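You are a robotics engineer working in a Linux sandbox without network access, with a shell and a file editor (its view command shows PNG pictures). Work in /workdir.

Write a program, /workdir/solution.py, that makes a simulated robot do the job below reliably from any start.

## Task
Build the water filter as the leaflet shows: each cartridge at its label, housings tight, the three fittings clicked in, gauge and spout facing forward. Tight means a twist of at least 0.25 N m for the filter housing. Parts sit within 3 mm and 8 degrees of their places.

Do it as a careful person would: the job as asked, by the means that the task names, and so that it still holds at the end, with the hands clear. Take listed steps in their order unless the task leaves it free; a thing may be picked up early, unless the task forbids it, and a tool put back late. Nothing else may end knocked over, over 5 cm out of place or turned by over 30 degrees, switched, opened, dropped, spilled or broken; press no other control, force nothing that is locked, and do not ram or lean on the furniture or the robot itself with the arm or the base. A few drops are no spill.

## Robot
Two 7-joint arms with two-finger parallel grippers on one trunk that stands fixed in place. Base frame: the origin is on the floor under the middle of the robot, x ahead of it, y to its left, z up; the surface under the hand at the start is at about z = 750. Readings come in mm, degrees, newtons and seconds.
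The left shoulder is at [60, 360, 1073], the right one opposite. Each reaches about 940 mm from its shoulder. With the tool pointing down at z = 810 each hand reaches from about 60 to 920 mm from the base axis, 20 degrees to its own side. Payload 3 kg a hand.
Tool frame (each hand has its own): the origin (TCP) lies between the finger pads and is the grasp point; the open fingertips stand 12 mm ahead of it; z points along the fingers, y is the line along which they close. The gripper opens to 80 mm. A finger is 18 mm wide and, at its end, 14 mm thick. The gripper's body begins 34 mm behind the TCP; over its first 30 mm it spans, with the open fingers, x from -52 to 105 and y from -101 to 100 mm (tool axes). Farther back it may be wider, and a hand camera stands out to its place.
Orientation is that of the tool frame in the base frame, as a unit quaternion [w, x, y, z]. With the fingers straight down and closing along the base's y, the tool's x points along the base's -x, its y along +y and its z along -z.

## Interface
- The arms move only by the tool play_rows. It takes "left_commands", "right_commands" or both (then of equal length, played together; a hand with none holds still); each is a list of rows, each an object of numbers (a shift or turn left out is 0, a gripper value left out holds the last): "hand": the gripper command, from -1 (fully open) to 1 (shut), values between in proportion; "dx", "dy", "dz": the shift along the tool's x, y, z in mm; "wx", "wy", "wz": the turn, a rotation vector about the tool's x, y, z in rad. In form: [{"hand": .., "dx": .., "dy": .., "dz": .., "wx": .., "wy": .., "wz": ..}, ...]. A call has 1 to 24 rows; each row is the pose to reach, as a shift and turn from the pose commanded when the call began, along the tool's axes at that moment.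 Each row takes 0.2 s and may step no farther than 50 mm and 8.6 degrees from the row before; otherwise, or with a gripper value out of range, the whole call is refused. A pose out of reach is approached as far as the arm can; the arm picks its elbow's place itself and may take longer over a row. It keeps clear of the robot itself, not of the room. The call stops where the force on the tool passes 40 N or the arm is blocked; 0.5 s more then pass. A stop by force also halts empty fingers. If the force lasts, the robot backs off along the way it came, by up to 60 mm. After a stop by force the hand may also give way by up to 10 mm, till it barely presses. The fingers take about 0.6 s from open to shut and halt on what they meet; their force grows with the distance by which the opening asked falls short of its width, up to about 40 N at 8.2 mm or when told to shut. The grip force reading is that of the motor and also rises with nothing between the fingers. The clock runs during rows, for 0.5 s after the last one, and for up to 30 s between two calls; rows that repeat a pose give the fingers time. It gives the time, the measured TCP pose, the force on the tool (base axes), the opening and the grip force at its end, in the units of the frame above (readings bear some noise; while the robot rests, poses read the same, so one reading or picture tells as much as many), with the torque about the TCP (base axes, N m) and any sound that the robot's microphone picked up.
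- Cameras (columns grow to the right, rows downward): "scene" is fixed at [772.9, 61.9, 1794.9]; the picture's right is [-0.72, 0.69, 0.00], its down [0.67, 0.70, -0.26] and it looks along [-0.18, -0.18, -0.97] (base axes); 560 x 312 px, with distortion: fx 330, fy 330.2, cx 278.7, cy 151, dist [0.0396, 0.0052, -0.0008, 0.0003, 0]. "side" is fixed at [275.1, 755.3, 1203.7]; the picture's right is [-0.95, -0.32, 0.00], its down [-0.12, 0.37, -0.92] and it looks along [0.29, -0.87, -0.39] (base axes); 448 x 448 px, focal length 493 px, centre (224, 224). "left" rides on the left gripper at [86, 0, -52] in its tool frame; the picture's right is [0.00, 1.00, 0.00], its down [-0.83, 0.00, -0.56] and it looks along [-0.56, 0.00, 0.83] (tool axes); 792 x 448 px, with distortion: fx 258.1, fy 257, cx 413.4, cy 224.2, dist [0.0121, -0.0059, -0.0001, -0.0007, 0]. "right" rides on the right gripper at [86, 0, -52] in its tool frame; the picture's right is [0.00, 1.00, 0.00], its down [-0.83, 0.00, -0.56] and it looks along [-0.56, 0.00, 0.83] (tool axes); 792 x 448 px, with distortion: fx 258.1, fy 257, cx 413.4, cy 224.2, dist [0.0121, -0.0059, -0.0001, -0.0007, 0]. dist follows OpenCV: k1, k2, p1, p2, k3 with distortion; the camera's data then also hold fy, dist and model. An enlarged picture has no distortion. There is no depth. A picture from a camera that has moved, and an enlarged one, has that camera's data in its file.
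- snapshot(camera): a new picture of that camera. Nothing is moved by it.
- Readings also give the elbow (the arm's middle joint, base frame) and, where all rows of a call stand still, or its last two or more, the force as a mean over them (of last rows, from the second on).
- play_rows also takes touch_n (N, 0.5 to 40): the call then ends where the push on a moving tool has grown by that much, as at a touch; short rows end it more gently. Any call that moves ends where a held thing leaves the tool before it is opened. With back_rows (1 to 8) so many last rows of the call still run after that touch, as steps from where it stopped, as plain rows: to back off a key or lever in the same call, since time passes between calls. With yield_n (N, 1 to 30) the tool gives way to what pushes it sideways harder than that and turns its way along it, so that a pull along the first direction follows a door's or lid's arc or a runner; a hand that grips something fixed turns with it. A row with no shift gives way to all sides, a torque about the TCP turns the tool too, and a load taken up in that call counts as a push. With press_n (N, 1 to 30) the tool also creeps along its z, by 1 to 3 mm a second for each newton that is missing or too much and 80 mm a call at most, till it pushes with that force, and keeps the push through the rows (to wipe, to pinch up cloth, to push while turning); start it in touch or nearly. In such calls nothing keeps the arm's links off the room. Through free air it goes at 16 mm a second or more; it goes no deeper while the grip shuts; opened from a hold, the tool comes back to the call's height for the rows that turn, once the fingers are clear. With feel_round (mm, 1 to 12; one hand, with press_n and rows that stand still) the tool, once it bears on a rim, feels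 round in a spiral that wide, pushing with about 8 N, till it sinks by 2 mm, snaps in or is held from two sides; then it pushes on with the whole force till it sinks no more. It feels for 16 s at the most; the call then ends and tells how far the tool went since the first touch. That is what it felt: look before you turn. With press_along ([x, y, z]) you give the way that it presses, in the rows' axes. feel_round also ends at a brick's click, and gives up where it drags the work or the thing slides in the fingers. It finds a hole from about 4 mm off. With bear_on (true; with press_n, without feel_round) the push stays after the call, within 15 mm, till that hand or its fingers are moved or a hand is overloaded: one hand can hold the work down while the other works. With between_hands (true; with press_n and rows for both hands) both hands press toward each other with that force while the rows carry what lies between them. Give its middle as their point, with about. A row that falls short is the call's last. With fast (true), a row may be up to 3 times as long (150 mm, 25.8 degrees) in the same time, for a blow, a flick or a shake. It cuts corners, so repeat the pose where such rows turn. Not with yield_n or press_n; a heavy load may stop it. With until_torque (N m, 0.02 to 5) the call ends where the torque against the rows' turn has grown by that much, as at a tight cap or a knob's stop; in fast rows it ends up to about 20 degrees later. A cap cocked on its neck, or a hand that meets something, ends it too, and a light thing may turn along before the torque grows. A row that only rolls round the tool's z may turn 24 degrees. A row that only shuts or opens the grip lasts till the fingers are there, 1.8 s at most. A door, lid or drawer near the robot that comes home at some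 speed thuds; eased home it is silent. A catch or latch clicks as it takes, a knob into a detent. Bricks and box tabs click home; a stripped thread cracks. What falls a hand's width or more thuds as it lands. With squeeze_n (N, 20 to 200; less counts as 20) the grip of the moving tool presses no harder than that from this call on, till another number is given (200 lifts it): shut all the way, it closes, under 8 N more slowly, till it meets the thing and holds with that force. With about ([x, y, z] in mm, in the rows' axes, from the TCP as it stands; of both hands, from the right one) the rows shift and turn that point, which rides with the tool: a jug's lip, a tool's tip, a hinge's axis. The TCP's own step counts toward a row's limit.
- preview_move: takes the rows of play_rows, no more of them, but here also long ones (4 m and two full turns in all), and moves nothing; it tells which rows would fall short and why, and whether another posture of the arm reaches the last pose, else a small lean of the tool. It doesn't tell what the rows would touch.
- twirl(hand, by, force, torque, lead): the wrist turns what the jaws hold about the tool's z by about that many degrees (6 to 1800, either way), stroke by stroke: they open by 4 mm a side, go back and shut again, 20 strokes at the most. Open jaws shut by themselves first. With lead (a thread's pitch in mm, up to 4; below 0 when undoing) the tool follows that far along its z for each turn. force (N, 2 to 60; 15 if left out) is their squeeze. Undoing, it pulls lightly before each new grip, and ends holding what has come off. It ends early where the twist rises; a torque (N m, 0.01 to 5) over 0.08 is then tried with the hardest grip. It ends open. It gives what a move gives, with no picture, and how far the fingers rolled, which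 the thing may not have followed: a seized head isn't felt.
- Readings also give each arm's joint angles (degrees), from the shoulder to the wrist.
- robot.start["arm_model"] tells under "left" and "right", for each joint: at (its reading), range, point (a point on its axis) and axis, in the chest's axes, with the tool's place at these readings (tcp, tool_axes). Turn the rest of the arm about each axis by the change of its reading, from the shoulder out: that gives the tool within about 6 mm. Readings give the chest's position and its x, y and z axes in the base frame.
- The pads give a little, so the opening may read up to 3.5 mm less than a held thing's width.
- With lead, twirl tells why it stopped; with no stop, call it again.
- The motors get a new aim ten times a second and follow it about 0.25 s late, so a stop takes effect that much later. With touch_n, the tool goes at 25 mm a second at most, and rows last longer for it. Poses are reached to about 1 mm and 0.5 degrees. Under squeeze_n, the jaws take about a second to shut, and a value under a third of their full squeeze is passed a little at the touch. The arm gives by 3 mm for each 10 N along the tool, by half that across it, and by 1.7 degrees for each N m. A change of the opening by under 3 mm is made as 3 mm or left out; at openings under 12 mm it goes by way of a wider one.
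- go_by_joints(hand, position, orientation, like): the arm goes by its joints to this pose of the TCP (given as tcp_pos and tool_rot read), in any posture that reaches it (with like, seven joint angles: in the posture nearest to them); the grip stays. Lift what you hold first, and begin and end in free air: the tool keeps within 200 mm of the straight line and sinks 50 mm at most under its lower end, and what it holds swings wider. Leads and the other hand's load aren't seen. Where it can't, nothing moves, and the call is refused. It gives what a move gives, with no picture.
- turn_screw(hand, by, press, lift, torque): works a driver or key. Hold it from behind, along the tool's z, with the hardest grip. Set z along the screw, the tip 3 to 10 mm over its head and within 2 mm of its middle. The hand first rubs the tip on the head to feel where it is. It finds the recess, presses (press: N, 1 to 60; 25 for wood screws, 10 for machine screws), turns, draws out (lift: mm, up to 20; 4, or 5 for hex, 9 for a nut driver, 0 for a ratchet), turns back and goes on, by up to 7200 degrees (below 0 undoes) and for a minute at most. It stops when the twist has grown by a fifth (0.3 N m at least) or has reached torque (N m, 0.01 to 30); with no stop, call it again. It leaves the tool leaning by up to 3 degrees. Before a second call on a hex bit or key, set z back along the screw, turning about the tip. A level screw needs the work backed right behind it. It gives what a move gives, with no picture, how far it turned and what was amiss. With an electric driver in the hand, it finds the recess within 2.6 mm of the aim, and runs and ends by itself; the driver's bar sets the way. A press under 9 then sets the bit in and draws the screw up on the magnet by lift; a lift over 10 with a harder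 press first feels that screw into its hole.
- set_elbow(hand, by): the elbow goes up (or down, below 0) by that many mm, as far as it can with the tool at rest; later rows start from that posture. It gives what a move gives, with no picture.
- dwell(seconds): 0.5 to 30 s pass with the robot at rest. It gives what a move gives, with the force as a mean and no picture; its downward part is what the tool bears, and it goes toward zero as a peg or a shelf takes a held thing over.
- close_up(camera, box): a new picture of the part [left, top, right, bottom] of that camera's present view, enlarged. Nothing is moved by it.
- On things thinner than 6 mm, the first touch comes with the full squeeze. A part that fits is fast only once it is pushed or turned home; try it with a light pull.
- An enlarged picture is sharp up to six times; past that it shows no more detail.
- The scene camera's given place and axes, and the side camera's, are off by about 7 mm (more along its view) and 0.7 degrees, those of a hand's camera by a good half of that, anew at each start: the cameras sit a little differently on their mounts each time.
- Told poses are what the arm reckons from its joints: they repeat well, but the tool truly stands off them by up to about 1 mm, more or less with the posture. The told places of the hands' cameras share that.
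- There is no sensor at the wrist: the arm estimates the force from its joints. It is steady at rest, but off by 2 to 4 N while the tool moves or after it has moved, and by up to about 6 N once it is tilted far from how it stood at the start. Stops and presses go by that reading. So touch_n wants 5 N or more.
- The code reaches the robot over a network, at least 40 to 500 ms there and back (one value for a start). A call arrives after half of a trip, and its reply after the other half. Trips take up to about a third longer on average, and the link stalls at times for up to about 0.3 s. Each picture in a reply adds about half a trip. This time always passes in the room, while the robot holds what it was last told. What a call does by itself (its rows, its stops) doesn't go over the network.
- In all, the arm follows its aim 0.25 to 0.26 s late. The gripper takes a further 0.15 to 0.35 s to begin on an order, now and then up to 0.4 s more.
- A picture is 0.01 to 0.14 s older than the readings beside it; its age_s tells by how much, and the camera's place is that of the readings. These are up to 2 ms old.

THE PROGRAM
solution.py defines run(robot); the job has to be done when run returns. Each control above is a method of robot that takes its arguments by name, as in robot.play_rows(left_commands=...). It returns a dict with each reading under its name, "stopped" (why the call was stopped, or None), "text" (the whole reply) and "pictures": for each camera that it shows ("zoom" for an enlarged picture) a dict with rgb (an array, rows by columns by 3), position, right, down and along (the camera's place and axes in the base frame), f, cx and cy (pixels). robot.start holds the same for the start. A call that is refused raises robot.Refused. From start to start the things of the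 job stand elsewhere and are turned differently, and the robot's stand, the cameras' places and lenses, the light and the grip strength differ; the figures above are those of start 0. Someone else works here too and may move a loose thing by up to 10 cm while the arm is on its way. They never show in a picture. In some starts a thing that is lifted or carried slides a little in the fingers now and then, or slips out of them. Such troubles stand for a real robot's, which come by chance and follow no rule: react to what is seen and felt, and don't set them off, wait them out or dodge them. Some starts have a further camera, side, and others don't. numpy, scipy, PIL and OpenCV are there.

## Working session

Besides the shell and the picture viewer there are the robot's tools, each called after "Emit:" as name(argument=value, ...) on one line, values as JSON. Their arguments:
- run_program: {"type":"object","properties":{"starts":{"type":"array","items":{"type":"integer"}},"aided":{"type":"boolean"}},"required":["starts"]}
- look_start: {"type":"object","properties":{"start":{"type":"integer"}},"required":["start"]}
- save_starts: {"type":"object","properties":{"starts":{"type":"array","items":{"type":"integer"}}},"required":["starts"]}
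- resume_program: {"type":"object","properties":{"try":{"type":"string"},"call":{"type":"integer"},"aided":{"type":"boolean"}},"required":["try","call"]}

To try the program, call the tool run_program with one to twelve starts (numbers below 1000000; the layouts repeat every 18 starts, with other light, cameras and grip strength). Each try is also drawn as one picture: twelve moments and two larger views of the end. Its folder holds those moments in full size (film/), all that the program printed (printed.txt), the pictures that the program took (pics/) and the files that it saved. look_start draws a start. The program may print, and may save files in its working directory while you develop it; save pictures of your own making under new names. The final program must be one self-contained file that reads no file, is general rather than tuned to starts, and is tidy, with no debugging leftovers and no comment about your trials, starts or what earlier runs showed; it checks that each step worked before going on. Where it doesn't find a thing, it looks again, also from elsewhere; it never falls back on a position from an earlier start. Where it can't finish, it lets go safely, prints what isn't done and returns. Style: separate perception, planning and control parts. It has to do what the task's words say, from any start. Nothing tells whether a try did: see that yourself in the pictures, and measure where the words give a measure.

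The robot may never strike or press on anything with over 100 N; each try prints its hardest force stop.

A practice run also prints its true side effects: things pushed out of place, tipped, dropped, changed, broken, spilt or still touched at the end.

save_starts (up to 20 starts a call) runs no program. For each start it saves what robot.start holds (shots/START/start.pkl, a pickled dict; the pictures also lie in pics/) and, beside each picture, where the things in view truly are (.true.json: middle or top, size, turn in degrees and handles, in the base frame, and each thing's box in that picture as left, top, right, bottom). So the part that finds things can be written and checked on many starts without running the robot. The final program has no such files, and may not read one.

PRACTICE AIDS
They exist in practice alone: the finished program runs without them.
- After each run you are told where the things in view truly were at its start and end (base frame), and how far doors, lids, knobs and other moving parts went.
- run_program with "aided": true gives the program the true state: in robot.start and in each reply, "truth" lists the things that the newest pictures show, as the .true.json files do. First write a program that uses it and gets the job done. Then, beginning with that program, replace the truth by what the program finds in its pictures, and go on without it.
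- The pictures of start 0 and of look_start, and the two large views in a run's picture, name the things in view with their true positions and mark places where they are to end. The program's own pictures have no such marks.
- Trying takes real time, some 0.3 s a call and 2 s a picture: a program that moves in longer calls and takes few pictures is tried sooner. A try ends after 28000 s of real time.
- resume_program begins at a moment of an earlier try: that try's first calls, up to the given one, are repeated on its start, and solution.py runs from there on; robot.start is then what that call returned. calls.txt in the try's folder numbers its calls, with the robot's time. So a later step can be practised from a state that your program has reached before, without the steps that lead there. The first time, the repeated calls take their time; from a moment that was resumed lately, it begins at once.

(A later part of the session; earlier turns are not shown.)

```bash
cd /workdir; wc -l src/*.py dev/*.py; cat src/00* src/10_geometry.py src/20_shapes.py src/22_kinds.py
```

```text
   173 src/10_geometry.py
   178 src/20_shapes.py
   126 src/22_kinds.py
   194 src/30_edges.py
   228 src/32_find.py
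   259 src/40_plan.py
   141 src/50_control.py
   393 src/60_job.py
    18 dev/build.py
    19 dev/dry.py
    13 dev/e1.py
    22 dev/e2.py
    13 dev/e3.py
    12 dev/ed.py
    78 dev/eng.py
    32 dev/lib0.py
    47 dev/lib1.py
    26 dev/m1.py
    24 dev/meas.py
    16 dev/mont.py
    16 dev/p1.py
    29 dev/p2.py
    18 dev/p3.py
    11 dev/p4.py
    20 dev/p5.py
    37 dev/p6.py
    12 dev/p7.py
    32 dev/p8.py
    33 dev/plan1.py
    25 dev/plan2.py
    61 dev/pv.py
    20 dev/q1.py
    10 dev/q2.py
    10 dev/q3.py
    15 dev/q4.py
    16 dev/rp.py
    37 dev/t1.py
    25 dev/t2.py
    25 dev/t3.py
    49 dev/t4.py
     9 dev/t5.py
     7 dev/truths.py
     7 dev/v.py
   140 dev/wrap.py
    30 dev/x1.py
  2706 total
"""Build the water filter of the leaflet with the two-armed robot.

Lengths are mm and angles degrees; a pose is a 4 x 4 matrix.  The file has six parts:
geometry, the kit (shapes and grasps), perception, planning, control and the job.
"""
import functools
import itertools
import math
from collections import namedtuple
from dataclasses import dataclass, field

import cv2
import numpy as np
from scipy.interpolate import CubicSpline
from scipy.spatial.transform import Rotation

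cv2.setNumThreads(1)

# ======================================================================================
# Geometry
# ======================================================================================

X, Y, Z = np.eye(3)
SAME = np.eye(4)
norm, inverse = np.linalg.norm, np.linalg.inv


def unit(v):
    return v / np.maximum(norm(v, axis=-1, keepdims=True), 1e-9)


def shift(x, y=None, z=None):
    pose = np.eye(4)
    pose[:3, 3] = x if y is None else (x, y, z)
    return pose


def turn(axis, degrees):
    pose = np.eye(4)
    pose[:3, :3] = cv2.Rodrigues(np.asarray(axis, float) * math.radians(degrees))[0]
    return pose


def around(point, rotation):
    return shift(point) @ rotation @ shift(-np.asarray(point, float))


def carry(pose, points):
    return np.asarray(points, float) @ pose[:3, :3].T + pose[:3, 3]


def place(pose):
    return pose[..., :3, 3]


def rotation_vector(pose):
    return Rotation.from_matrix(pose[:3, :3]).as_rotvec()


def twist(step, pivot):
    """The motion made of a shift step[:3] and a turn step[3:] (rad) about pivot."""
    return shift(step[:3]) @ around(pivot, turn(step[3:], math.degrees(1)))


def untwist(motion, pivot):
    return np.r_[carry(motion, pivot) - pivot, rotation_vector(motion)]


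def dot(a, b):
    return (a * b).sum(-1)


def angle_between(a, b):
    return np.degrees(np.arccos(np.clip(dot(unit(a), unit(b)), -1, 1)))


def tilt(a, b):
    """The shortest turn from one direction to another."""
    return turn(unit(np.cross(a, b)), angle_between(a, b))


def gap(a, b):
    """The mm and the degrees between two poses."""
    return norm(place(a) - place(b)), math.degrees(norm(rotation_vector(inverse(a) @ b)))


def heading(v):
    return np.degrees(np.arctan2(v[..., 1], v[..., 0]))


def at_height(pose, height):
    return shift(0, 0, height - pose[2, 3]) @ pose


def level(pose):
    return shift(place(pose)) @ turn(Z, heading(pose[:3, 0]))


def wrapped(degrees, middle=0):
    return (degrees - middle + 180) % 360 - 180 + middle


def circle(count):
    a = np.arange(count) * 2 * math.pi / count
    return np.c_[np.cos(a), np.sin(a), 0 * a]


def lattice(*axes):
    return np.stack(np.meshgrid(*axes, indexing="ij"), -1).reshape(-1, len(axes)).astype(float)


def spaced(low, high, step):
    return np.linspace(low, high, math.ceil((high - low) / step) + 1)


def patch(half, step):
    """Level offsets that cover a square."""
    ticks = np.arange(-round(half / step), round(half / step) + 1) * step
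    return lattice(ticks, ticks, [0])


class Rod(namedtuple("Rod", "start end radius")):
    """A solid cylinder with flat ends."""

    def at(self, pose):
        return Rod(carry(pose, self.start), carry(pose, self.end), self.radius)

    def split(self, vectors):
        axis = unit(np.subtract(self.end, self.start))
        along = vectors @ axis
        return along, vectors - along[..., None] * axis

    def distance(self, points):
        along, across = self.split(points - self.start)
        half = math.dist(self.start, self.end) / 2
        a, b = np.abs(along - half) - half, norm(across, axis=-1) - self.radius
        return np.hypot(np.maximum(a, 0), np.maximum(b, 0)) + np.minimum(np.maximum(a, b), 0)

    def skin(self, step):
        length = math.dist(self.start, self.end)
        hoop = circle(math.ceil(2 * math.pi * self.radius / step))
        wall = [self.radius * hoop + z * Z for z in spaced(0, length, step)]
        ends = [radius * hoop + z * Z for radius in spaced(0, self.radius, step)[:-1] for z in (0, length)]
        return carry(shift(self.start) @ tilt(Z + 1e-6 * X, self.end - self.start), np.vstack(wall + ends))

    def hides(self, points, eye, skin=0.7):
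        pz, pr = self.split(points - self.start)
        dz, dr = self.split(eye - points)
        a, b = (dr * dr).sum(1) + 1e-9, (pr * dr).sum(1)
        square = b * b - a * ((pr * pr).sum(1) - (self.radius - skin) ** 2)
        root = np.sqrt(np.maximum(square, 0))
        dz = np.where(np.abs(dz) < 1e-9, 1e-9, dz)
        near, far = (skin - pz) / dz, (math.dist(self.start, self.end) - skin - pz) / dz
        first = np.maximum(np.maximum((-b - root) / a, np.minimum(near, far)), 0)
        last = np.minimum(np.minimum((-b + root) / a, np.maximum(near, far)), 1)
        return last > first


class Block(namedtuple("Block", "low high pose", defaults=[SAME])):
    """A solid box between two corners, given in the frame pose."""

    def at(self, pose):
        return Block(self.low, self.high, pose @ self.pose)

    def skin(self, step):
        ticks = [spaced(low, high, step) for low, high in zip(self.low, self.high)]
        faces = [lattice(*ticks[:k], ticks[k][[0, -1]], *ticks[k + 1:]) for k in range(3)]
        return carry(self.pose, np.vstack(faces))


DOWN = turn(Y, 180)  # the tool pointing down, its camera toward the robot



# ======================================================================================
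# The kit: what its parts look like, how they rest and where they are held
# ======================================================================================

# A key weighs log(red, green, blue) so that it is higher inside an edge than outside.
RED, ORANGE, BRASS = np.array([(2, -2, 0), (1.6, 0, -1.6), (1, 1, -2)])
BLUE, GREEN, PALE_BLUE, BEIGE = np.array([(-2.3, 0, 2.3), (-1.6, 3.2, -1.6), (-10, 0, 10), (8, 4, -12)])
DARK, LIGHT, ANY = np.array([(-1.5, -1.5, -1.5), (1.5, 1.5, 1.5), (0, 0, 0)])

Edges = namedtuple("Edges", "points tangents inwards keys")


class Shape:
    """The edges that a rigid thing shows, drawn in its own frame."""

    def __init__(self, clear=False, chrome=False):
        self.clear, self.chrome = clear, chrome
        self.fixed = np.zeros((0, 6, 3))  # point, tangent, inward, key, two face normals
        self.round = np.zeros((0, 4, 3))  # axis point, tangent, radius, key
        self.solids = []

    def _add(self, pose, points, tangents, inwards, key, face, other_face):
        rows = np.stack(np.broadcast_arrays(points, tangents, inwards, key, face, other_face), 1)
        rows[:, [1, 2, 4, 5]] = rows[:, [1, 2, 4, 5]] @ pose[:3, :3].T
        rows[:, 0] = carry(pose, points)
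        self.fixed = np.concatenate([self.fixed, rows])
        return self

    @staticmethod
    def _hoop(z, radius):
        out = circle(int(14 + 1.2 * radius))
        return out * radius + z * Z, np.cross(Z, out), out

    def rim(self, z, radius, key, facing, pose=SAME):
        """The end of a cylinder, where it stands out against the background."""
        points, tangents, out = self._hoop(z, radius)
        return self._add(pose, points, tangents, -out - facing * Z, key, out, facing * Z)

    def bevel(self, z, radius, size, key):
        """The top of a cylinder with its edge bevelled."""
        for height, reach, lower in ((z - size, radius, True), (z, radius - size, False)):
            points, tangents, out = self._hoop(height, reach)
            self._add(SAME, points, tangents, -out - Z, key, unit(out + Z), out if lower else Z)
        return self

    def disc(self, z, radius, key, facing, pose=SAME):
        """A round patch or hole in an end face."""
        points, tangents, out = self._hoop(z, radius)
        return self._add(pose, points, tangents, -out, key, facing * Z, 0 * Z)

    def band(self, z, radius, key, toward, pose=SAME):
        """A change of colour round a cylinder's wall."""
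        points, tangents, out = self._hoop(z, radius)
        return self._add(pose, points, tangents, toward * Z, key, out, 0 * Z)

    def rectangle(self, middle, half_x, half_y, key, step):
        for along, out, length, reach in ((X, Y, half_x, half_y), (Y, X, half_y, half_x)):
            ticks = np.linspace(-length, length, int(2 * length / step) + 2)[1:-1, None]
            for side in (out, -out):
                self._add(shift(middle), ticks * along + side * reach, along, -side, key, Z, 0 * Z)
        return self

    def tube(self, path, radius, key):
        rows = np.broadcast_arrays(path, unit(np.gradient(path, axis=0)), radius, key)
        self.round = np.concatenate([self.round, np.stack(rows, 1)])
        return self

    def wall(self, low, high, radius, key, pose=SAME):
        heights = np.linspace(low, high, int((high - low) / 4) + 4)[1:-1, None]
        self.solids.append(Rod(low * Z, high * Z, radius).at(pose))
        return self.tube(carry(pose, heights * Z), radius, key)

    def add(self, other, pose):
        """Take in another shape that has this pose in the own frame."""
        fixed, tubes = other.fixed.copy(), other.round.copy()
        for rows, vectors in ((fixed, [1, 2, 4, 5]), (tubes, [1])):
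            rows[:, 0], rows[:, vectors] = carry(pose, rows[:, 0]), rows[:, vectors] @ pose[:3, :3].T
        self.fixed, self.round = np.concatenate([self.fixed, fixed]), np.concatenate([self.round, tubes])
        self.solids += [solid.at(pose) for solid in other.solids]
        return self

    def edges(self, pose, eye, blockers=()):
        """The edges in sight of the eye when the thing has this pose."""
        local_eye = carry(inverse(pose), eye)
        sight = unit(local_eye - self.fixed[:, 0])
        facing = np.einsum("nfk,nk->nf", self.fixed[:, 4:], sight) > 0.12
        rows = [self.fixed[facing[:, 0] ^ facing[:, 1], :4]]
        middle, tangent, radius, key = self.round.transpose(1, 0, 2)
        sight = local_eye - middle
        sight -= tangent * (sight * tangent).sum(1, keepdims=True)
        near = np.minimum(radius / (norm(sight, axis=1, keepdims=True) + 1e-9), 1)
        aside = np.cross(tangent, unit(sight)) * np.sqrt(1 - near ** 2)
        for out in (near * unit(sight) + aside, near * unit(sight) - aside):
            rows.append(np.stack([middle + radius * out, tangent, -out, key], 1)[near[:, 0] < 0.7])
        rows = np.concatenate(rows)
        for solid in () if self.clear else self.solids:
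            rows = rows[~solid.hides(rows[:, 0], local_eye)]
        rows[:, :3] = rows[:, :3] @ pose[:3, :3].T
        rows[:, 0] += place(pose)
        for solid in blockers:
            rows = rows[~solid.hides(rows[:, 0], eye)]
        return Edges(*rows.transpose(1, 0, 2))


# The board's frame lies in the middle of its top; x points away from its front edge.
TABLE_HEIGHT, BOARD_THICKNESS = 750, 5
BOARD = Shape().rectangle(0 * Z, 170, 350, DARK, 14)
RAILS = [np.array([-95, y, 0]) for y in (85, 0, -85)]
HOLDERS = {"gauge": np.array([-125, 255, 0]), "connector": np.array([-125, 165, 0]),
           "spout": np.array([-70, -235, 0])}
HOLDER = Shape().wall(0, 13, 10, ANY).disc(13, 10, LIGHT, 1).disc(13, 5.5, DARK, 1)

# The base's frame lies on its top under the middle spigot; the labels are on its -x side.
BASE_HEIGHT = 26
SEATS = [np.array([0, y, 0]) for y in (85, 0, -85)]
LABELS = [seat + (-53.8, 27.3, 0.3) for seat in SEATS]
PORTS = {"gauge": np.array([19.9, 140.2, 0]), "connector": np.array([-34.1, 140.2, 0]),
         "spout": np.array([-34.1, -140.2, 0])}


def base_shape(rough):
    shape = Shape()
    for label in LABELS:
        shape.rectangle(label, 7.2, 7.2, ANY, 2.2)
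    for port in map(shift, PORTS.values()):
        shape.wall(0, 14, 9.8, DARK, port).rim(0.3, 9.9, DARK, -1, port)
        shape.rim(13.5, 10, DARK, 1, port).disc(13.4, 5, DARK, 1, port)
    if rough:
        return shape.rectangle((-15, 0, -4), 58.5, 160, LIGHT, 8)
    for seat in map(shift, SEATS):
        shape.wall(2, 13, 23.5, ANY, seat).wall(15, 27, 7, ANY, seat)
    return shape


def cartridge_shape(key):
    shape = Shape().wall(4.8, 71.6, 19.95, key)
    for end, band, facing in ((0, 4.7, -1), (76.3, 71.7, 1)):
        shape.band(band, 20, key, -facing).disc(end, 19.85, key, facing)
        shape.disc(end - facing, 7.4, DARK, facing)
    shape.solids = [Rod(0.5 * Z, 75.5 * Z, 20)]
    return shape


def housing_shape():
    collar = 0.8 * PALE_BLUE + 0.4 * LIGHT
    shape = Shape(clear=True).wall(0, 12.3, 28.9, PALE_BLUE).wall(12.3, 94, 27.3, PALE_BLUE)
    shape.rim(0, 28.7, PALE_BLUE, -1).rim(12.3, 28.8, collar, 1).disc(12.7, 24.3, -collar, 1)
    return shape.bevel(95, 27.1, 2.3, PALE_BLUE)


def connector_shape():
    shape = Shape().wall(0, 12, 5, ORANGE).wall(12, 15, 8.5, ORANGE).wall(15, 31, 8, ORANGE)
    shape.wall(31, 46, 5.1, ORANGE).rim(0.3, 4.6, ORANGE, -1).rim(12, 8.5, ORANGE, -1)
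    return shape.rim(31, 8, ORANGE, 1).rim(46, 4.4, ORANGE, 1)


def gauge_shape():
    dial = shift(0, 0, 43.5) @ turn(Y, -90)
    shape = Shape().wall(0, 12, 5, BRASS).wall(12, 16, 8.5, BRASS).wall(16, 25, 5, BRASS)
    shape.rim(0.3, 4.6, BRASS, -1).rim(12, 8.5, BRASS, -1).rim(16, 8.5, BRASS, 1)
    shape.wall(-8, 8, 19, DARK, dial).rim(-7, 18.9, DARK, -1, dial).rim(7, 18.9, DARK, 1, dial)
    return shape.disc(8.5, 17.3, LIGHT, 1, dial)


def spout_shape():
    bends = np.array([(0, 45), (0, 60), (0, 75), (-1, 88), (-3.9, 99.2), (-10.2, 107.3), (-20.1, 112.7),
                      (-32, 114), (-44.4, 112.5), (-54, 105.5), (-57.3, 94), (-57.5, 82)])
    path = np.insert(CubicSpline(range(12), bends)(np.linspace(0, 11, 34)), 1, 0, axis=1)
    shape = Shape(chrome=True).tube(path, 5, ANY).wall(17, 43.5, 7.55, ANY).disc(43.5, 7.55, ANY, 1)
    shape.solids += [Rod(a, b, 5) for a, b in itertools.pairwise(path[::3])] + [Rod(0 * Z, 17 * Z, 7)]
    return shape


BASE, ROUGH_BASE = base_shape(False), base_shape(True)
RING = Shape().tube(26.3 * circle(40), 2.2, RED)
CAP = Shape().wall(0, 11, 23, BLUE).rim(0.3, 23, BLUE, -1).bevel(12.2, 23, 1.6, BLUE)


# What stands about: in the board's frame, and in the base's.
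FURNITURE = [
    Block((-170, -350, -1), (170, 350, 0)),
    Block((0, -212, 0), (330, 212, 1), shift(183, -240, -5) @ turn(Y, -54.1)),  # the leaflet
    Block((328, 40, 380), (450, 290, 400)),  # the water dispenser
    Block((70, -580, 0), (110, -375, 14)),  # a toothbrush
    Rod(np.array([90, -623, 0]), np.array([90, -623, 260]), 75),  # a spray bottle
    *[Block(rail + (-34, -12.5, 0), rail + (34, 12.5, 7.5)) for rail in RAILS],
    *[Rod(spot, spot + 13 * Z, 10) for spot in HOLDERS.values()]]
BASE_SOLIDS = [
    Block((-73.5, -160, -1), (43.5, 160, 0)),
    *[Rod(seat, seat + height * Z, radius) for seat in SEATS for height, radius in ((14, 23.5), (30, 7))],
    *[Rod(port, port + 13.5 * Z, 10) for port in PORTS.values()]]

# A grasp is the tool's pose in a part's frame; slant is the angle between fingers and part.
Grasp = namedtuple("Grasp", "pose width opening slant")


def grasps(points, slants, width, opening, spins=(0,), rolls=(0,)):
    """Grasps at points of a part, spun about the part's axis and rolled about the tool's."""
    return [Grasp(turn(Z, spin) @ shift(point) @ turn(Y, -slant) @ DOWN @ turn(Z, roll + side),
                  width, opening, abs(slant))
            for point, slant, spin, roll, side in itertools.product(points, slants, spins, rolls, (0, 180))]


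def fingertip_depth(slant):
    """How far slanted fingers reach below the TCP."""
    return 12 * math.cos(math.radians(slant)) + 9 * math.sin(math.radians(slant))


@dataclass(eq=False)
class Kind:
    """A sort of part.  Its z runs from the end that goes in first to the other end."""
    name: str
    shape: Shape
    key: np.ndarray  # its telltale colour,
    spot: np.ndarray  # and a point that has this colour
    middle: np.ndarray
    size: float
    rests: list  # poses in which it lies still on a surface at z = 0
    grasps: list
    count: int = 1
    round: bool = True  # whether a turn about its z makes no difference
    stem: bool = False  # whether it is a fitting, which stands only in a holder


def lying(height, roll=0, dip=0):
    return shift(0, 0, height) @ turn(Y, 90 + dip) @ turn(Z, roll)


def cartridge(name, key):
    return Kind(name, cartridge_shape(key), key, 45 * Z, 38 * Z, 76, [SAME, lying(20)],
                grasps([61 * Z], (0, 15, 30, 45, 55), 39, 58) + grasps([28 * Z, 48 * Z], (70, 90), 39, 56))


RINGS = Kind("ring", RING, RED, 0 * Z, 0 * Z, 56, [shift(0, 0, 10), shift(0, 0, 2)], [
    grasp for slant in (0, 10, 20) for y in (26.3, -26.3)
    for grasp in grasps([(0, y, fingertip_depth(slant) - 1.3)], [slant], 4.5, 16)], count=3)
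SEDIMENT, CARBON, MINERAL = cartridge("sediment", BEIGE), cartridge("carbon", DARK), cartridge("mineral", GREEN)
CAPS = Kind("cap", CAP, BLUE, 8 * Z, 6 * Z, 46, [SAME], [
    grasp for slant in (0, 12, 24)
    for grasp in grasps([(fingertip_depth(slant) + 1.5) * Z], [slant], 45, 60)], count=3)
HOUSINGS = Kind("housing", housing_shape(), PALE_BLUE, 47 * Z, 47.5 * Z, 95, [SAME, lying(28, dip=0.6)],
                grasps([79 * Z], (0, 15, 30), 54, 68) + grasps([(-2, 0, 82)], (40, 50), 54, 68)
                + grasps([(-2, 0, z) for z in (28, 47, 66)], (70, 90), 54, 66), count=3)
GAUGE = Kind("gauge", gauge_shape(), BRASS, 14 * Z, 31 * Z, 62,
             [shift(0, 0, 1), lying(8.6, 0, 0.6), lying(8.6, 180, 0.6)],
             grasps([50 * Z], (0, 15, 28), 16, 30, (90, -90)) + grasps([(-7.5, 0, 45)], (45,), 37.5, 50, (0, 180))
             + grasps([(-5, 0, 43.5)], (90,), 37.5, 50, (0, 180), range(-45, 46, 15)), round=False, stem=True)
CONNECTOR = Kind("connector", connector_shape(), ORANGE, 23 * Z, 23 * Z, 46, [shift(0, 0, 1), lying(9, dip=2)],
                 grasps([31 * Z], (0, 15, 30), 15.5, 28) + grasps([(-7.5, 0, 30)], (45,), 15.5, 28)
                 + grasps([(-5, 0, z) for z in (14, 23, 32)], (90,), 15.8, 25)
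                 + grasps([(-6.8, 0, 23)], (90,), 45, 55, rolls=(90,)), stem=True)
SPOUT = Kind("spout", spout_shape(), LIGHT, np.array([-28, 0, 114]), np.array([-27, 0, 59]), 118,
             [shift(0, 0, 1), lying(7.5, 90, 1), lying(7.5, -90, 1)],
             grasps([(-4, 0, 105)], (0, 15, -15, 30, -30), 9.5, 26)
             + grasps([(-8.5, 0, 34)], (45,), 14.5, 28, (90, -90)) + grasps([(-6, 0, 34)], (90,), 14.5, 28, (90, -90)),
             round=False, stem=True)
CARTRIDGES = [SEDIMENT, CARBON, MINERAL]
KINDS = [RINGS, CAPS, CONNECTOR, MINERAL, HOUSINGS, GAUGE, CARBON, SEDIMENT, SPOUT]


@dataclass(eq=False)
class Part:
    kind: Kind
    pose: np.ndarray
    score: float = 1.0

    @property
    def middle(self):
        return carry(self.pose, self.kind.middle)

    @property
    def upright(self):
        return self.pose[2, 2] > 0.85

    @property
    def solids(self):
        return [solid.at(self.pose) for solid in self.kind.shape.solids]


@dataclass(eq=False)
class Goal:
    """A part's place on the base: heights are those of the part's lower end."""
    kind: Kind
    spot: np.ndarray
    entry: float  # where it meets what it goes onto,
    landing: float  # where it is let go,
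    home: float  # and where it ends

    def pose(self, base, height):
        return base @ shift(self.spot + height * Z)


def leaflet_steps(labels):
    """The leaflet's steps in their order; within a step the order is free."""
    return [
        [Goal(RINGS, seat, 32, 15.5, 2) for seat in SEATS],
        [Goal(kind, seat, 30, 14, 14) for kind, seat in zip(labels[::-1], SEATS[::-1])],
        [Goal(CAPS, seat, 90, 81, 81) for seat in SEATS[::-1]],
        [Goal(HOUSINGS, seat, 93, 12, 4.5) for seat in SEATS],
        [Goal(kind, PORTS[kind.name], 14, 2, 1) for kind in (GAUGE, CONNECTOR)],
        [Goal(SPOUT, PORTS["spout"], 14, 2, 1)]]

cat: 'src/00*': No such file or directory
```

```bash
cd /workdir; cat src/50_control.py src/60_job.py
```

```text
# ======================================================================================
# Control
# ======================================================================================

ROW_FIELDS, ROWS_PER_CALL = ("dx", "dy", "dz", "wx", "wy", "wz"), 20
FULLY_OPEN, TOUCH = 80, 8
CAMERA_SPOT = np.array([86.3, 0, -52.4])  # in the tool frame
SERVO_PLAY = np.r_[[0.6] * 3, [0.005] * 3]  # how far a free tool stands off its command


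class Setback(Exception):
    """A step went otherwise than planned."""


class Arm:
    """One arm with its gripper and its camera."""

    def __init__(self, robot, side):
        self.robot, self.side = robot, side
        self.shoulder = np.add(robot.start["chest position"], robot.start["arm_model"][side]["point"][0])
        self.mount_error, self.reading_errors = SAME, []
        self.read(robot.start)
        self.lens = self.view(robot.start["pictures"][side])
        self.commanded = self.pose

    def read(self, reply):
        def reading(name):
            return np.array(reply[f"{self.side}_{name}"])

        self.reading = reading("tcp_pos")
        self.pose = shift(self.reading - np.median(self.reading_errors or [0], 0))
        self.pose[:3, :3] = Rotation.from_quat(np.roll(reading("tool_rot"), -1)).as_matrix()
        self.force, self.torque, self.width = reading("ft_force"), reading("ft_torque"), float(reading("grip_width"))
        self.roll, self.clicked = reading("joint angles")[6], "heard: snap" in reply["text"]

    def command(self, rows, **options):
        """Play rows and tell whether something stopped them."""
        try:
            reply = self.robot.play_rows(**{f"{self.side}_commands": rows}, **options)
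        except self.robot.Refused as refusal:
            raise Setback(f"a move was refused: {refusal}") from refusal
        self.read(reply)
        # Rows count from the commanded pose, which is followed here as far as the readings agree.
        asked = self.commanded @ twist(np.array([rows[-1].get(name, 0.0) for name in ROW_FIELDS]), 0 * Z)
        play = np.clip(0.7 * untwist(inverse(self.pose) @ asked, 0 * Z), -SERVO_PLAY, SERVO_PLAY)
        self.commanded = self.pose if reply["stopped"] else self.pose @ twist(play, 0 * Z)
        if "left the tool" in (reply["stopped"] or ""):
            raise Setback("a part slipped out of the fingers")
        return bool(reply["stopped"])

    def rows(self, poses):
        return [dict(zip(ROW_FIELDS, untwist(inverse(self.commanded) @ pose, 0 * Z).tolist())) for pose in poses]

    def follow(self, poses, **options):
        """Go through the poses and tell whether something stopped the tool."""
        for first in range(0, len(poses), ROWS_PER_CALL):
            batch = poses[max(first - 1, 0):first + ROWS_PER_CALL]
            if self.command(self.rows(batch), **options):
                return True
            if any(np.greater(gap(self.pose, batch[-1]), (12, 5))):
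                raise Setback(f"the {self.side} arm fell short of its aim")
        return False

    def fly(self, poses):
        if self.follow(poses):
            raise Setback(f"the {self.side} arm met something on its way")

    def line(self, target, stride=30):
        self.fly(straight(self.pose, target, stride))

    def settle(self, target):
        """Go to a nearby pose as exactly as the arm can."""
        for _ in range(3):
            if any(np.greater(gap(self.commanded, target), (0.5, 0.3))):
                self.line(target, 12)

    def feel(self, target, slack=3):
        """Go gently toward a pose till the tool touches; tell how far short it stopped."""
        for _ in range(4):
            before, path = self.pose, straight(self.pose, target, 1.5)
            touched = self.follow(path[2:-5:3] + path[-5:], touch_n=TOUCH)
            if not touched or gap(self.pose, target)[0] < slack or gap(self.pose, before)[0] < 1.5:
                break
        return gap(self.pose, target)[0]

    def feel_round(self):
        """Let a part that bears on a rim find its way in."""
        self.command([{"dz": 0}] * 4, press_n=10, feel_round=4, press_along=(-self.pose[2, :3]).tolist())

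    def push_home(self):
        """Push straight down, harder and harder, and tell whether it clicked."""
        down, free, pushed = -self.pose[2, :3], self.force[2], 0
        while not self.clicked and pushed < 16 and self.force[2] - free < 30:
            pushed += 2
            if self.command([dict(zip(ROW_FIELDS, (down * way).tolist())) for way in (1, 2)]):
                return self.clicked
        clicked = self.clicked
        self.command([dict(zip(ROW_FIELDS, (-down * max(pushed - 2, 0)).tolist()))])
        return clicked or self.clicked

    def spin(self, axis, degrees, pitch, step, **options):
        """Turn clockwise about an upward axis (tool frame) through the TCP, sinking by a thread's pitch."""
        count = math.ceil(abs(degrees) / step)
        for first in range(0, count, 24):
            angles = np.arange(1, min(24, count - first) + 1) * degrees / count
            rows = [dict(zip(ROW_FIELDS, np.r_[-axis * pitch * angle / 360, -axis * math.radians(angle)].tolist()))
                    for angle in angles]
            if self.command(rows, **options):
                return True
        return False

    def grip(self, opening):
        self.command([{"hand": float(np.clip(1 - 2 * opening / FULLY_OPEN, -1, 1))}])

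    def can_follow(self, poses):
        preview = self.robot.preview_move(**{f"{self.side}_commands": self.rows(poses)})
        return "fall short" not in preview["text"]

    def view(self, picture):
        """Prepare a picture; the place of its camera also tells the TCP better than its own reading."""
        self.pose = shift(picture["position"] - carry(self.pose, CAMERA_SPOT)) @ self.pose
        self.reading_errors.append(self.reading - place(self.pose))
        tips = [(self.width / 2 + 7.5) * side * Y for side in (1, -1)]
        fingers = [Rod(tip + 12 * Z, tip - 12 * Z, 11) for tip in tips]
        fingers += [Rod(tip - 12 * Z, tip + 14 * unit(tip) - 36 * Z, 13) for tip in tips]
        return View(picture, self.pose, self.mount_error, [finger.at(self.pose) for finger in fingers])

    def snapshot(self):
        return self.view(self.robot.snapshot(camera=self.side)["pictures"][self.side])

    def zoom(self, points):
        """An enlarged picture that holds these points as far as the camera sees them."""
        self.lens.tool = self.pose
        self.lens.remount(self.mount_error)
        pixels, size = np.clip(self.lens.project(points)[0], 0, self.lens.size), self.lens.size
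        half = size / 2 * np.clip((np.ptp(pixels, axis=0) / size).max(), 1 / 6, 1)
        middle = np.clip((pixels.min(0) + pixels.max(0)) / 2, half, size - half)
        box = np.r_[middle - half, middle + half].round().astype(int).tolist()
        return self.view(self.robot.close_up(camera=self.side, box=box)["pictures"]["zoom"])


# ======================================================================================
# The job
# ======================================================================================

PARKING = {side: shift(430, 380 * sign, 1080) @ DOWN for side, sign in SIDES.items()}
LOOKOUTS = {"left": [(-90, 0), (-90, 260), (50, 230)], "right": [(-90, -260), (50, -240)]}
LOOKOUT_HEIGHT = 255
THREAD_PITCH, TIGHT = 2.5, 0.4
MOVES_PER_PART = 8


class GiveUp(Exception):
    """The job cannot be finished."""


def surroundings(points, margin):
    return (points[:, None] + margin * lattice(*[(-0.7, 0.7)] * 3)).reshape(-1, 3)


class Job:
    def __init__(self, robot):
        self.robot = robot
        self.arms = {side: Arm(robot, side) for side in SIDES}
        self.planner = Planner({side: arm.shoulder for side, arm in self.arms.items()})
        self.bench, self.steps = None, leaflet_steps(CARTRIDGES)
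        self.loose, self.doubted, self.built = [], [], []
        self.load = None  # the move whose part is in a hand, and the part's pose in the tool frame
        self.surveys = 0

    # ---- the world as it is known

    def parts(self, but=None):
        installed = [Part(goal.kind, goal.pose(self.bench.base, goal.home)) for goal in self.built]
        return [part for part in self.loose + installed if part is not but]

    def relief(self):
        return Relief(self.bench.solids(self.parts()))

    def blockers(self, but=None):
        return [solid for part in self.parts(but) if not part.kind.shape.clear for solid in part.solids]

    # ---- getting about

    def outline(self, arm):
        points = hand_outline(5 * math.ceil(arm.width / 5))[0]
        if self.load and self.load[0].side == arm.side:
            return np.vstack([points, carry(self.load[1], part_outline(self.load[0].part.kind))])
        return points

    def travel(self, arm, target):
        """Go up and over everything to a pose, or to the lowest free place above it."""
        for other in self.arms.values():
            if other is not arm and target is not PARKING[arm.side]:
                self.park(other)
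        points, relief = self.outline(arm), self.relief()
        end = lifted_clear([target], points, relief)[0]
        path = route(arm.shoulder, arm.pose, arm.roll, end, points, relief, 30 if self.load else 44)
        if path[0, 2, 3] > arm.pose[2, 3] + 1:
            arm.line(path[0], 20 if self.load else 40)
        arm.fly(path[1:])
        if path[-1, 2, 3] > end[2, 3] + 1:
            arm.line(end, 14)

    def park(self, arm):
        if gap(arm.pose, PARKING[arm.side])[0] > 30:
            self.travel(arm, PARKING[arm.side])

    def withdraw(self, arm, opening):
        arm.grip(opening)
        arm.line(run_up(arm.pose), 12)

    # ---- looking

    def find_bench(self):
        for yaw in (None, 0, 30, -30):
            for arm in self.arms.values() if yaw is not None else ():
                arm.fly(glide(arm.shoulder, arm.pose, arm.roll, PARKING[arm.side] @ turn(Z, yaw), 44)[1:])
            views = [arm.snapshot() for arm in self.arms.values()]
            board = find_board(views)
            base = find_base(views, board.pose)
            if min(board.score, base.score) > LIKELY:
                self.bench = Bench(board.pose, base.pose)
                return
        raise GiveUp("the base is not to be seen")

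    def calibrate(self, arm):
        """Learn how the hand's camera sits, from pictures of the base."""
        def picture(offset, yaw, lean):
            tool = self.bench.base @ shift(offset * (1, sign, 1)) @ turn(Z, yaw) @ turn(Y, -lean) @ DOWN
            self.travel(arm, within_reach(arm.shoulder, tool))
            return arm.zoom(carry(self.bench.base, lattice((-65, 35), (-150, 150), (0, 30))))

        sign = SIDES[arm.side]
        for rise in (0, 25, 50):
            arm.mount_error = SAME
            rolled = [picture(np.array([-86, 60, 170 + rise]), yaw - 12 * sign, 0) for yaw in (-80, 0, 80)]
            tilted = [[picture(np.array([-130, 120, 170 + rise]), -35 * sign, 22)],
                      [picture(np.array([-40, -20, 190 + rise]), 10 * sign, -15)]]
            arm.mount_error, base = calibrate([rolled, *tilted], self.bench.base)
            if base.score > 0.5:
                self.bench.base = level(base.pose)
                return
            self.bench.base = find_base([arm.snapshot()], self.bench.board).pose
        raise GiveUp(f"the {arm.side} camera does not show the base clearly")

    def overview(self, arm):
        """Pictures of the arm's side of the board, from other places each time."""
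        views, yaw = [], (0, 25, -25)[self.surveys % 3]
        for x, y in LOOKOUTS[arm.side]:
            tool = self.bench.board @ shift(x, y - 2 * yaw, LOOKOUT_HEIGHT) @ turn(Z, yaw) @ DOWN
            self.travel(arm, within_reach(arm.shoulder, tool))
            views.append(arm.snapshot())
        return views

    def take_stock(self, views):
        """Find the board, the base and every loose part anew."""
        self.surveys += 1
        board, base = refit_board(views, self.bench.board), find_base(views, self.bench.board)
        self.bench.board = board.pose if board.score > LIKELY else self.bench.board
        if base.score > LIKELY and gap(base.pose, self.bench.base)[0] > 4:
            self.bench.base = base.pose
        self.loose = []
        for kind in KINDS:
            wanted = sum(goal.kind is kind for step in self.steps for goal in step if goal not in self.built)
            if wanted:
                self.loose += find_parts(kind, views, self.bench, self.parts(), self.doubted)[:wanted]

    def survey(self):
        self.take_stock([view for arm in self.arms.values() for view in self.overview(arm)])

    def sight_base(self, arm, spot, blockers):
        """Refit the base to a picture of the part of it around a spot (base frame)."""
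        around_spot = np.clip(spot + lattice((-70, 50), (-110, 110), (0, 60)), (-70, -155, 0), (35, 155, 60))
        view = arm.zoom(carry(self.bench.base, around_spot))
        base = locate(assembly(self.built), self.bench.base, spot, view, blockers, 0.5)
        if base.score < LIKELY:
            raise Setback("the base is not where it was")
        self.bench.base = base.pose

    # ---- moving one part

    def choose_move(self, goals):
        for goal in goals:
            for _ in range(4):
                moves = [self.planner.next_move(part, goal, self.bench, self.parts(but=part))
                         for part in self.loose if part.kind is goal.kind]
                move = min(moves, key=lambda option: option.cost, default=None)
                if move is None or np.isinf(move.cost):
                    break
                if self.in_reach(move):
                    return move
        raise Setback(f"no {goals[0].kind.name} lies where a hand can take it")

    def in_reach(self, move):
        """Whether the robot's own preview finds both ends of a move in reach."""
        arm = self.arms[move.side]
        for tool in (move.pick, move.drop):
            path = glide(arm.shoulder, arm.pose, arm.roll, at_height(tool, max(tool[2, 3], 900)), 44)
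            if not arm.can_follow([*path[::-4][::-1], tool]):
                self.planner.shunned.append((move.side, tool))
                return False
        return True

    def aim(self, arm, move):
        """Look at the part from above; the tool pose that takes it, or None if the move needs a new plan."""
        part = move.part
        if abs(arm.width - move.grasp.opening) > 1:
            arm.grip(move.grasp.opening)
        self.travel(arm, shift(0, 0, 55) @ run_up(move.pick))
        view = arm.zoom(surroundings(carry(part.pose, part_outline(part.kind)), 14))
        seen = look_closely(part, [view], self.bench, self.blockers(but=part))
        if seen.score < LIKELY + 0.05:
            self.doubted.append(part)
            raise Setback(f"the {part.kind.name} is not where it was")
        believed, part.pose = part.pose, seen.pose
        if apart(part.kind, believed, seen.pose) > 6:
            return None
        if part.kind.round:
            slide = shift(part.middle - carry(believed, part.kind.middle))
            return around(part.middle, tilt(believed[:3, 2], seen.pose[:3, 2])) @ slide @ move.pick
        return seen.pose @ inverse(believed) @ move.pick

    def pick_up(self, arm, move, tool):
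        part, grasp = move.part, move.grasp
        arm.line(at_height(run_up(tool), arm.pose[2, 3]))
        arm.settle(shift(0, 0, 10) @ run_up(tool))
        probe = 2.5 * (part.kind is RINGS)  # a ring is pinched just over the top that it lies on
        if arm.feel(run_up(tool)) > 3 or arm.feel(shift(0, 0, -probe) @ tool, 3 + probe) > 3 + probe:
            raise Setback(f"the fingers met something beside the {part.kind.name}")
        arm.settle(at_height(tool, arm.pose[2, 3] + 0.7) if probe else tool)
        arm.grip(0)
        if abs(arm.width - grasp.width) > 2.5:
            raise Setback(f"the fingers did not close on the {part.kind.name}")
        hold = inverse(arm.pose) @ tool @ inverse(grasp.pose)
        hold[1, 3] = inverse(grasp.pose)[1, 3]  # the fingers centre what they close on
        self.loose.remove(part)
        self.load = move, hold
        arm.line(shift(0, 0, 20) @ arm.pose, 8)

    def sight_target(self, arm, move, target):
        """Look at the held part and at where it goes; the part's pose there, as now seen."""
        kind, hold = move.part.kind, self.load[1]
        tool = target @ inverse(hold)
        self.travel(arm, shift(20 * Z - 25 * unit(tool[:3, 0] * (1, 1, 0))) @ tool)
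        held = look_at_held(kind, hold, arm.zoom(surroundings(carry(arm.pose @ hold, part_outline(kind)), 10)))
        if held.score < LIKELY:
            raise Setback(f"the {kind.name} is not seen in the fingers")
        self.load = move, held.pose
        blockers = Part(kind, arm.pose @ held.pose).solids
        if move.goal:
            before = self.bench.base
            self.sight_base(arm, move.goal.spot, blockers)
            return self.bench.base @ inverse(before) @ target
        if kind.stem and target[2, 2] > 0.5:
            holder = shift(place(target) - place(kind.rests[0]))
            view = arm.zoom(surroundings(place(holder)[None], 40))
            seen = locate(HOLDER, holder, 0 * Z, view, blockers, 0.1)
            return seen.pose @ inverse(holder) @ target if seen.score > LIKELY else target
        return target

    def set_down(self, arm, move):
        """Lower the held part onto or into its target."""
        kind, goal = move.part.kind, move.goal
        target = move.drop @ inverse(move.grasp.pose)
        guided = goal is not None or (kind.stem and target[2, 2] > 0.5)
        rise = 6 + (goal.entry - goal.landing if goal else 12)
        for _ in range(3):
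            target = self.sight_target(arm, move, target)
            tool = target @ inverse(self.load[1])
            arm.line(at_height(tool, arm.pose[2, 3]))
            arm.settle(shift(0, 0, rise) @ tool)
            arm.feel(shift(0, 0, -4) @ tool, 6)
            if guided and kind is not RINGS and arm.pose[2, 3] - tool[2, 3] > 2.5:
                arm.feel_round()
                arm.feel(at_height(arm.pose, tool[2, 3] - 4), 6)
            if arm.pose[2, 3] - tool[2, 3] < (2.5 if guided else 7):
                return
            arm.line(at_height(arm.pose, tool[2, 3] + rise), 8)
        raise Setback(f"the {kind.name} does not go into its place")

    def let_go(self, arm):
        """Open the hand and back away; the part as it now stands."""
        (move, hold), self.load = self.load, None
        part = Part(move.part.kind, arm.pose @ hold)
        if part.kind is RINGS:
            # The inner finger has little room, so the hand shifts outward as it opens.
            outward = -np.sign(hold[1, 3])
            arm.command([{"hand": 0.7, "dy": outward}, {"dy": 2 * outward}, {"dy": 2 * outward}])
            arm.line(run_up(arm.pose), 12)
        else:
            self.withdraw(arm, move.grasp.opening)
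        return part

    def carry_out(self, move):
        arm = self.arms[move.side]
        tool = self.aim(arm, move)
        if tool is None:
            return
        self.pick_up(arm, move, tool)
        self.set_down(arm, move)
        if move.goal and move.part.kind.stem and not arm.push_home():
            raise Setback(f"the {move.part.kind.name} does not click in")
        part = self.let_go(arm)
        if not move.goal:
            part.pose = self.bench.levelled(part.kind, part.pose)
            self.loose.append(part)
            return
        self.loose.append(part)
        if part.kind is RINGS:
            self.press_ring(arm, move.goal)
        elif part.kind is HOUSINGS:
            arm = self.tighten(part, move.goal)
        if not self.is_home(arm, move.goal, part):
            raise Setback(f"the {part.kind.name} is not seated")
        self.loose.remove(part)
        self.built.append(move.goal)

    # ---- making parts fast

    def press_ring(self, arm, goal):
        """Push a ring down its boss with both fingertips."""
        slant = angle_between(arm.pose[:3, 2], -Z)
        tips = place(goal.pose(self.bench.base, goal.home + 2.2 + fingertip_depth(slant)))
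        tool = shift(tips - place(arm.pose)) @ arm.pose
        arm.line(at_height(arm.pose, tips[2] + 36))
        arm.line(shift(0, 0, 36) @ tool)
        arm.grip(49)
        arm.settle(shift(0, 0, 18) @ tool)
        arm.feel(shift(0, 0, -3) @ tool, 4.5)
        arm.line(shift(0, 0, 36) @ tool, 12)

    def tighten(self, part, goal):
        """Screw a housing down till it resists; the arm that did it."""
        others = Relief(self.bench.solids([other for other in self.parts(but=part)
                                           if norm((other.middle - part.middle)[:2]) > 20]))
        stroke = self.planner.screw_stroke(goal.pose(self.bench.base, goal.home), others)
        if np.isinf(stroke.cost):
            raise Setback("no hand can turn the housing")
        arm, opening = self.arms[stroke.side], stroke.grasp.opening - 4
        axis, quick = stroke.grasp.pose[2, :3], 7.5 if stroke.grasp.slant else 20
        if abs(arm.width - opening) > 1:
            arm.grip(opening)
        middle = goal.pose(self.bench.base, goal.home) @ turn(Z, -stroke.sweep / 2) @ stroke.start
        self.travel(arm, shift(0, 0, 50) @ middle)
        self.sight_base(arm, goal.spot, part.solids)
        start = goal.pose(self.bench.base, goal.home + 2) @ stroke.start
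        self.travel(arm, start)
        arm.settle(at_height(start, arm.pose[2, 3]))
        if arm.feel(start) > 3:
            raise Setback("the fingers met the housing's top")
        turned = 0
        while turned < 2000:
            arm.settle(start)
            arm.grip(0)
            if abs(arm.width - stroke.grasp.width) > 2.5:
                raise Setback("the housing is not between the fingers")
            brisk = float(np.clip(900 - turned, 0, stroke.sweep))
            stopped = arm.spin(axis, brisk, THREAD_PITCH, quick, until_torque=0.6) or arm.spin(
                axis, stroke.sweep - brisk, THREAD_PITCH, 5, until_torque=TIGHT + 0.05)
            swept = wrapped(heading(start[:3, 1]) - heading(arm.pose[:3, 1]), 150) if stopped else stroke.sweep
            turned += max(swept, 10)
            loaded = arm.torque[2]
            arm.grip(opening)
            if loaded - arm.torque[2] > TIGHT:
                arm.line(shift(0, 0, 40) @ arm.pose, 12)
                return arm
            arm.spin(axis, -swept, THREAD_PITCH, quick)
        raise Setback("the housing does not get tight")

    def is_home(self, arm, goal, part):
        self.travel(arm, shift(0, 0, 35) @ arm.pose)
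        self.sight_base(arm, goal.spot, part.solids)
        home = goal.pose(self.bench.base, goal.home)
        view = arm.zoom(surroundings(carry(home, part_outline(goal.kind)), 12))
        blockers = self.blockers(but=part) + [solid.at(self.bench.base) for solid in BASE.solids]
        seen = look_at_seated(goal.kind, home, view, blockers)
        part.pose = seen.pose
        return seen.score > LIKELY and apart(goal.kind, seen.pose, home) < 3.5

    # ---- the whole

    def make_safe(self):
        """Put down whatever a hand holds and lift both hands clear."""
        for arm in self.arms.values():
            if self.load and self.load[0].side == arm.side and abs(arm.width - self.load[0].grasp.width) < 2.5:
                pick = self.load[0].pick
                self.travel(arm, pick)
                arm.settle(at_height(pick, arm.pose[2, 3]))
                arm.feel(shift(0, 0, -3) @ pick, 6)
                self.loose.append(self.let_go(arm))
            elif arm.pose[2, 3] < 950:
                self.withdraw(arm, min(arm.width + 12, FULLY_OPEN))
        self.load = None

    def prepare(self):
        self.find_bench()
        views = []
        for arm in self.arms.values():
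            self.calibrate(arm)
            views += self.overview(arm)
        self.steps = leaflet_steps(read_labels(views, self.bench.base))
        self.take_stock(views)

    def build(self):
        for step in self.steps:
            for _ in range(MOVES_PER_PART * len(step)):
                goals = [goal for goal in step if goal not in self.built]
                if not goals:
                    break
                try:
                    self.carry_out(self.choose_move(goals))
                except Setback as setback:
                    print(f"Looking again: {setback}.")
                    self.make_safe()
                    self.survey()
            if any(goal not in self.built for goal in step):
                raise GiveUp("a step failed again and again")


def run(robot):
    job = Job(robot)
    try:
        job.prepare()
        job.build()
    except (GiveUp, Setback) as trouble:
        missing = [goal.kind.name for step in job.steps for goal in step if goal not in job.built]
        print(f"Stopping: {trouble}. Not done: {', '.join(missing)}.")
    else:
        print("The water filter is built.")
    job.make_safe()
    for arm in job.arms.values():
        job.park(arm)
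```

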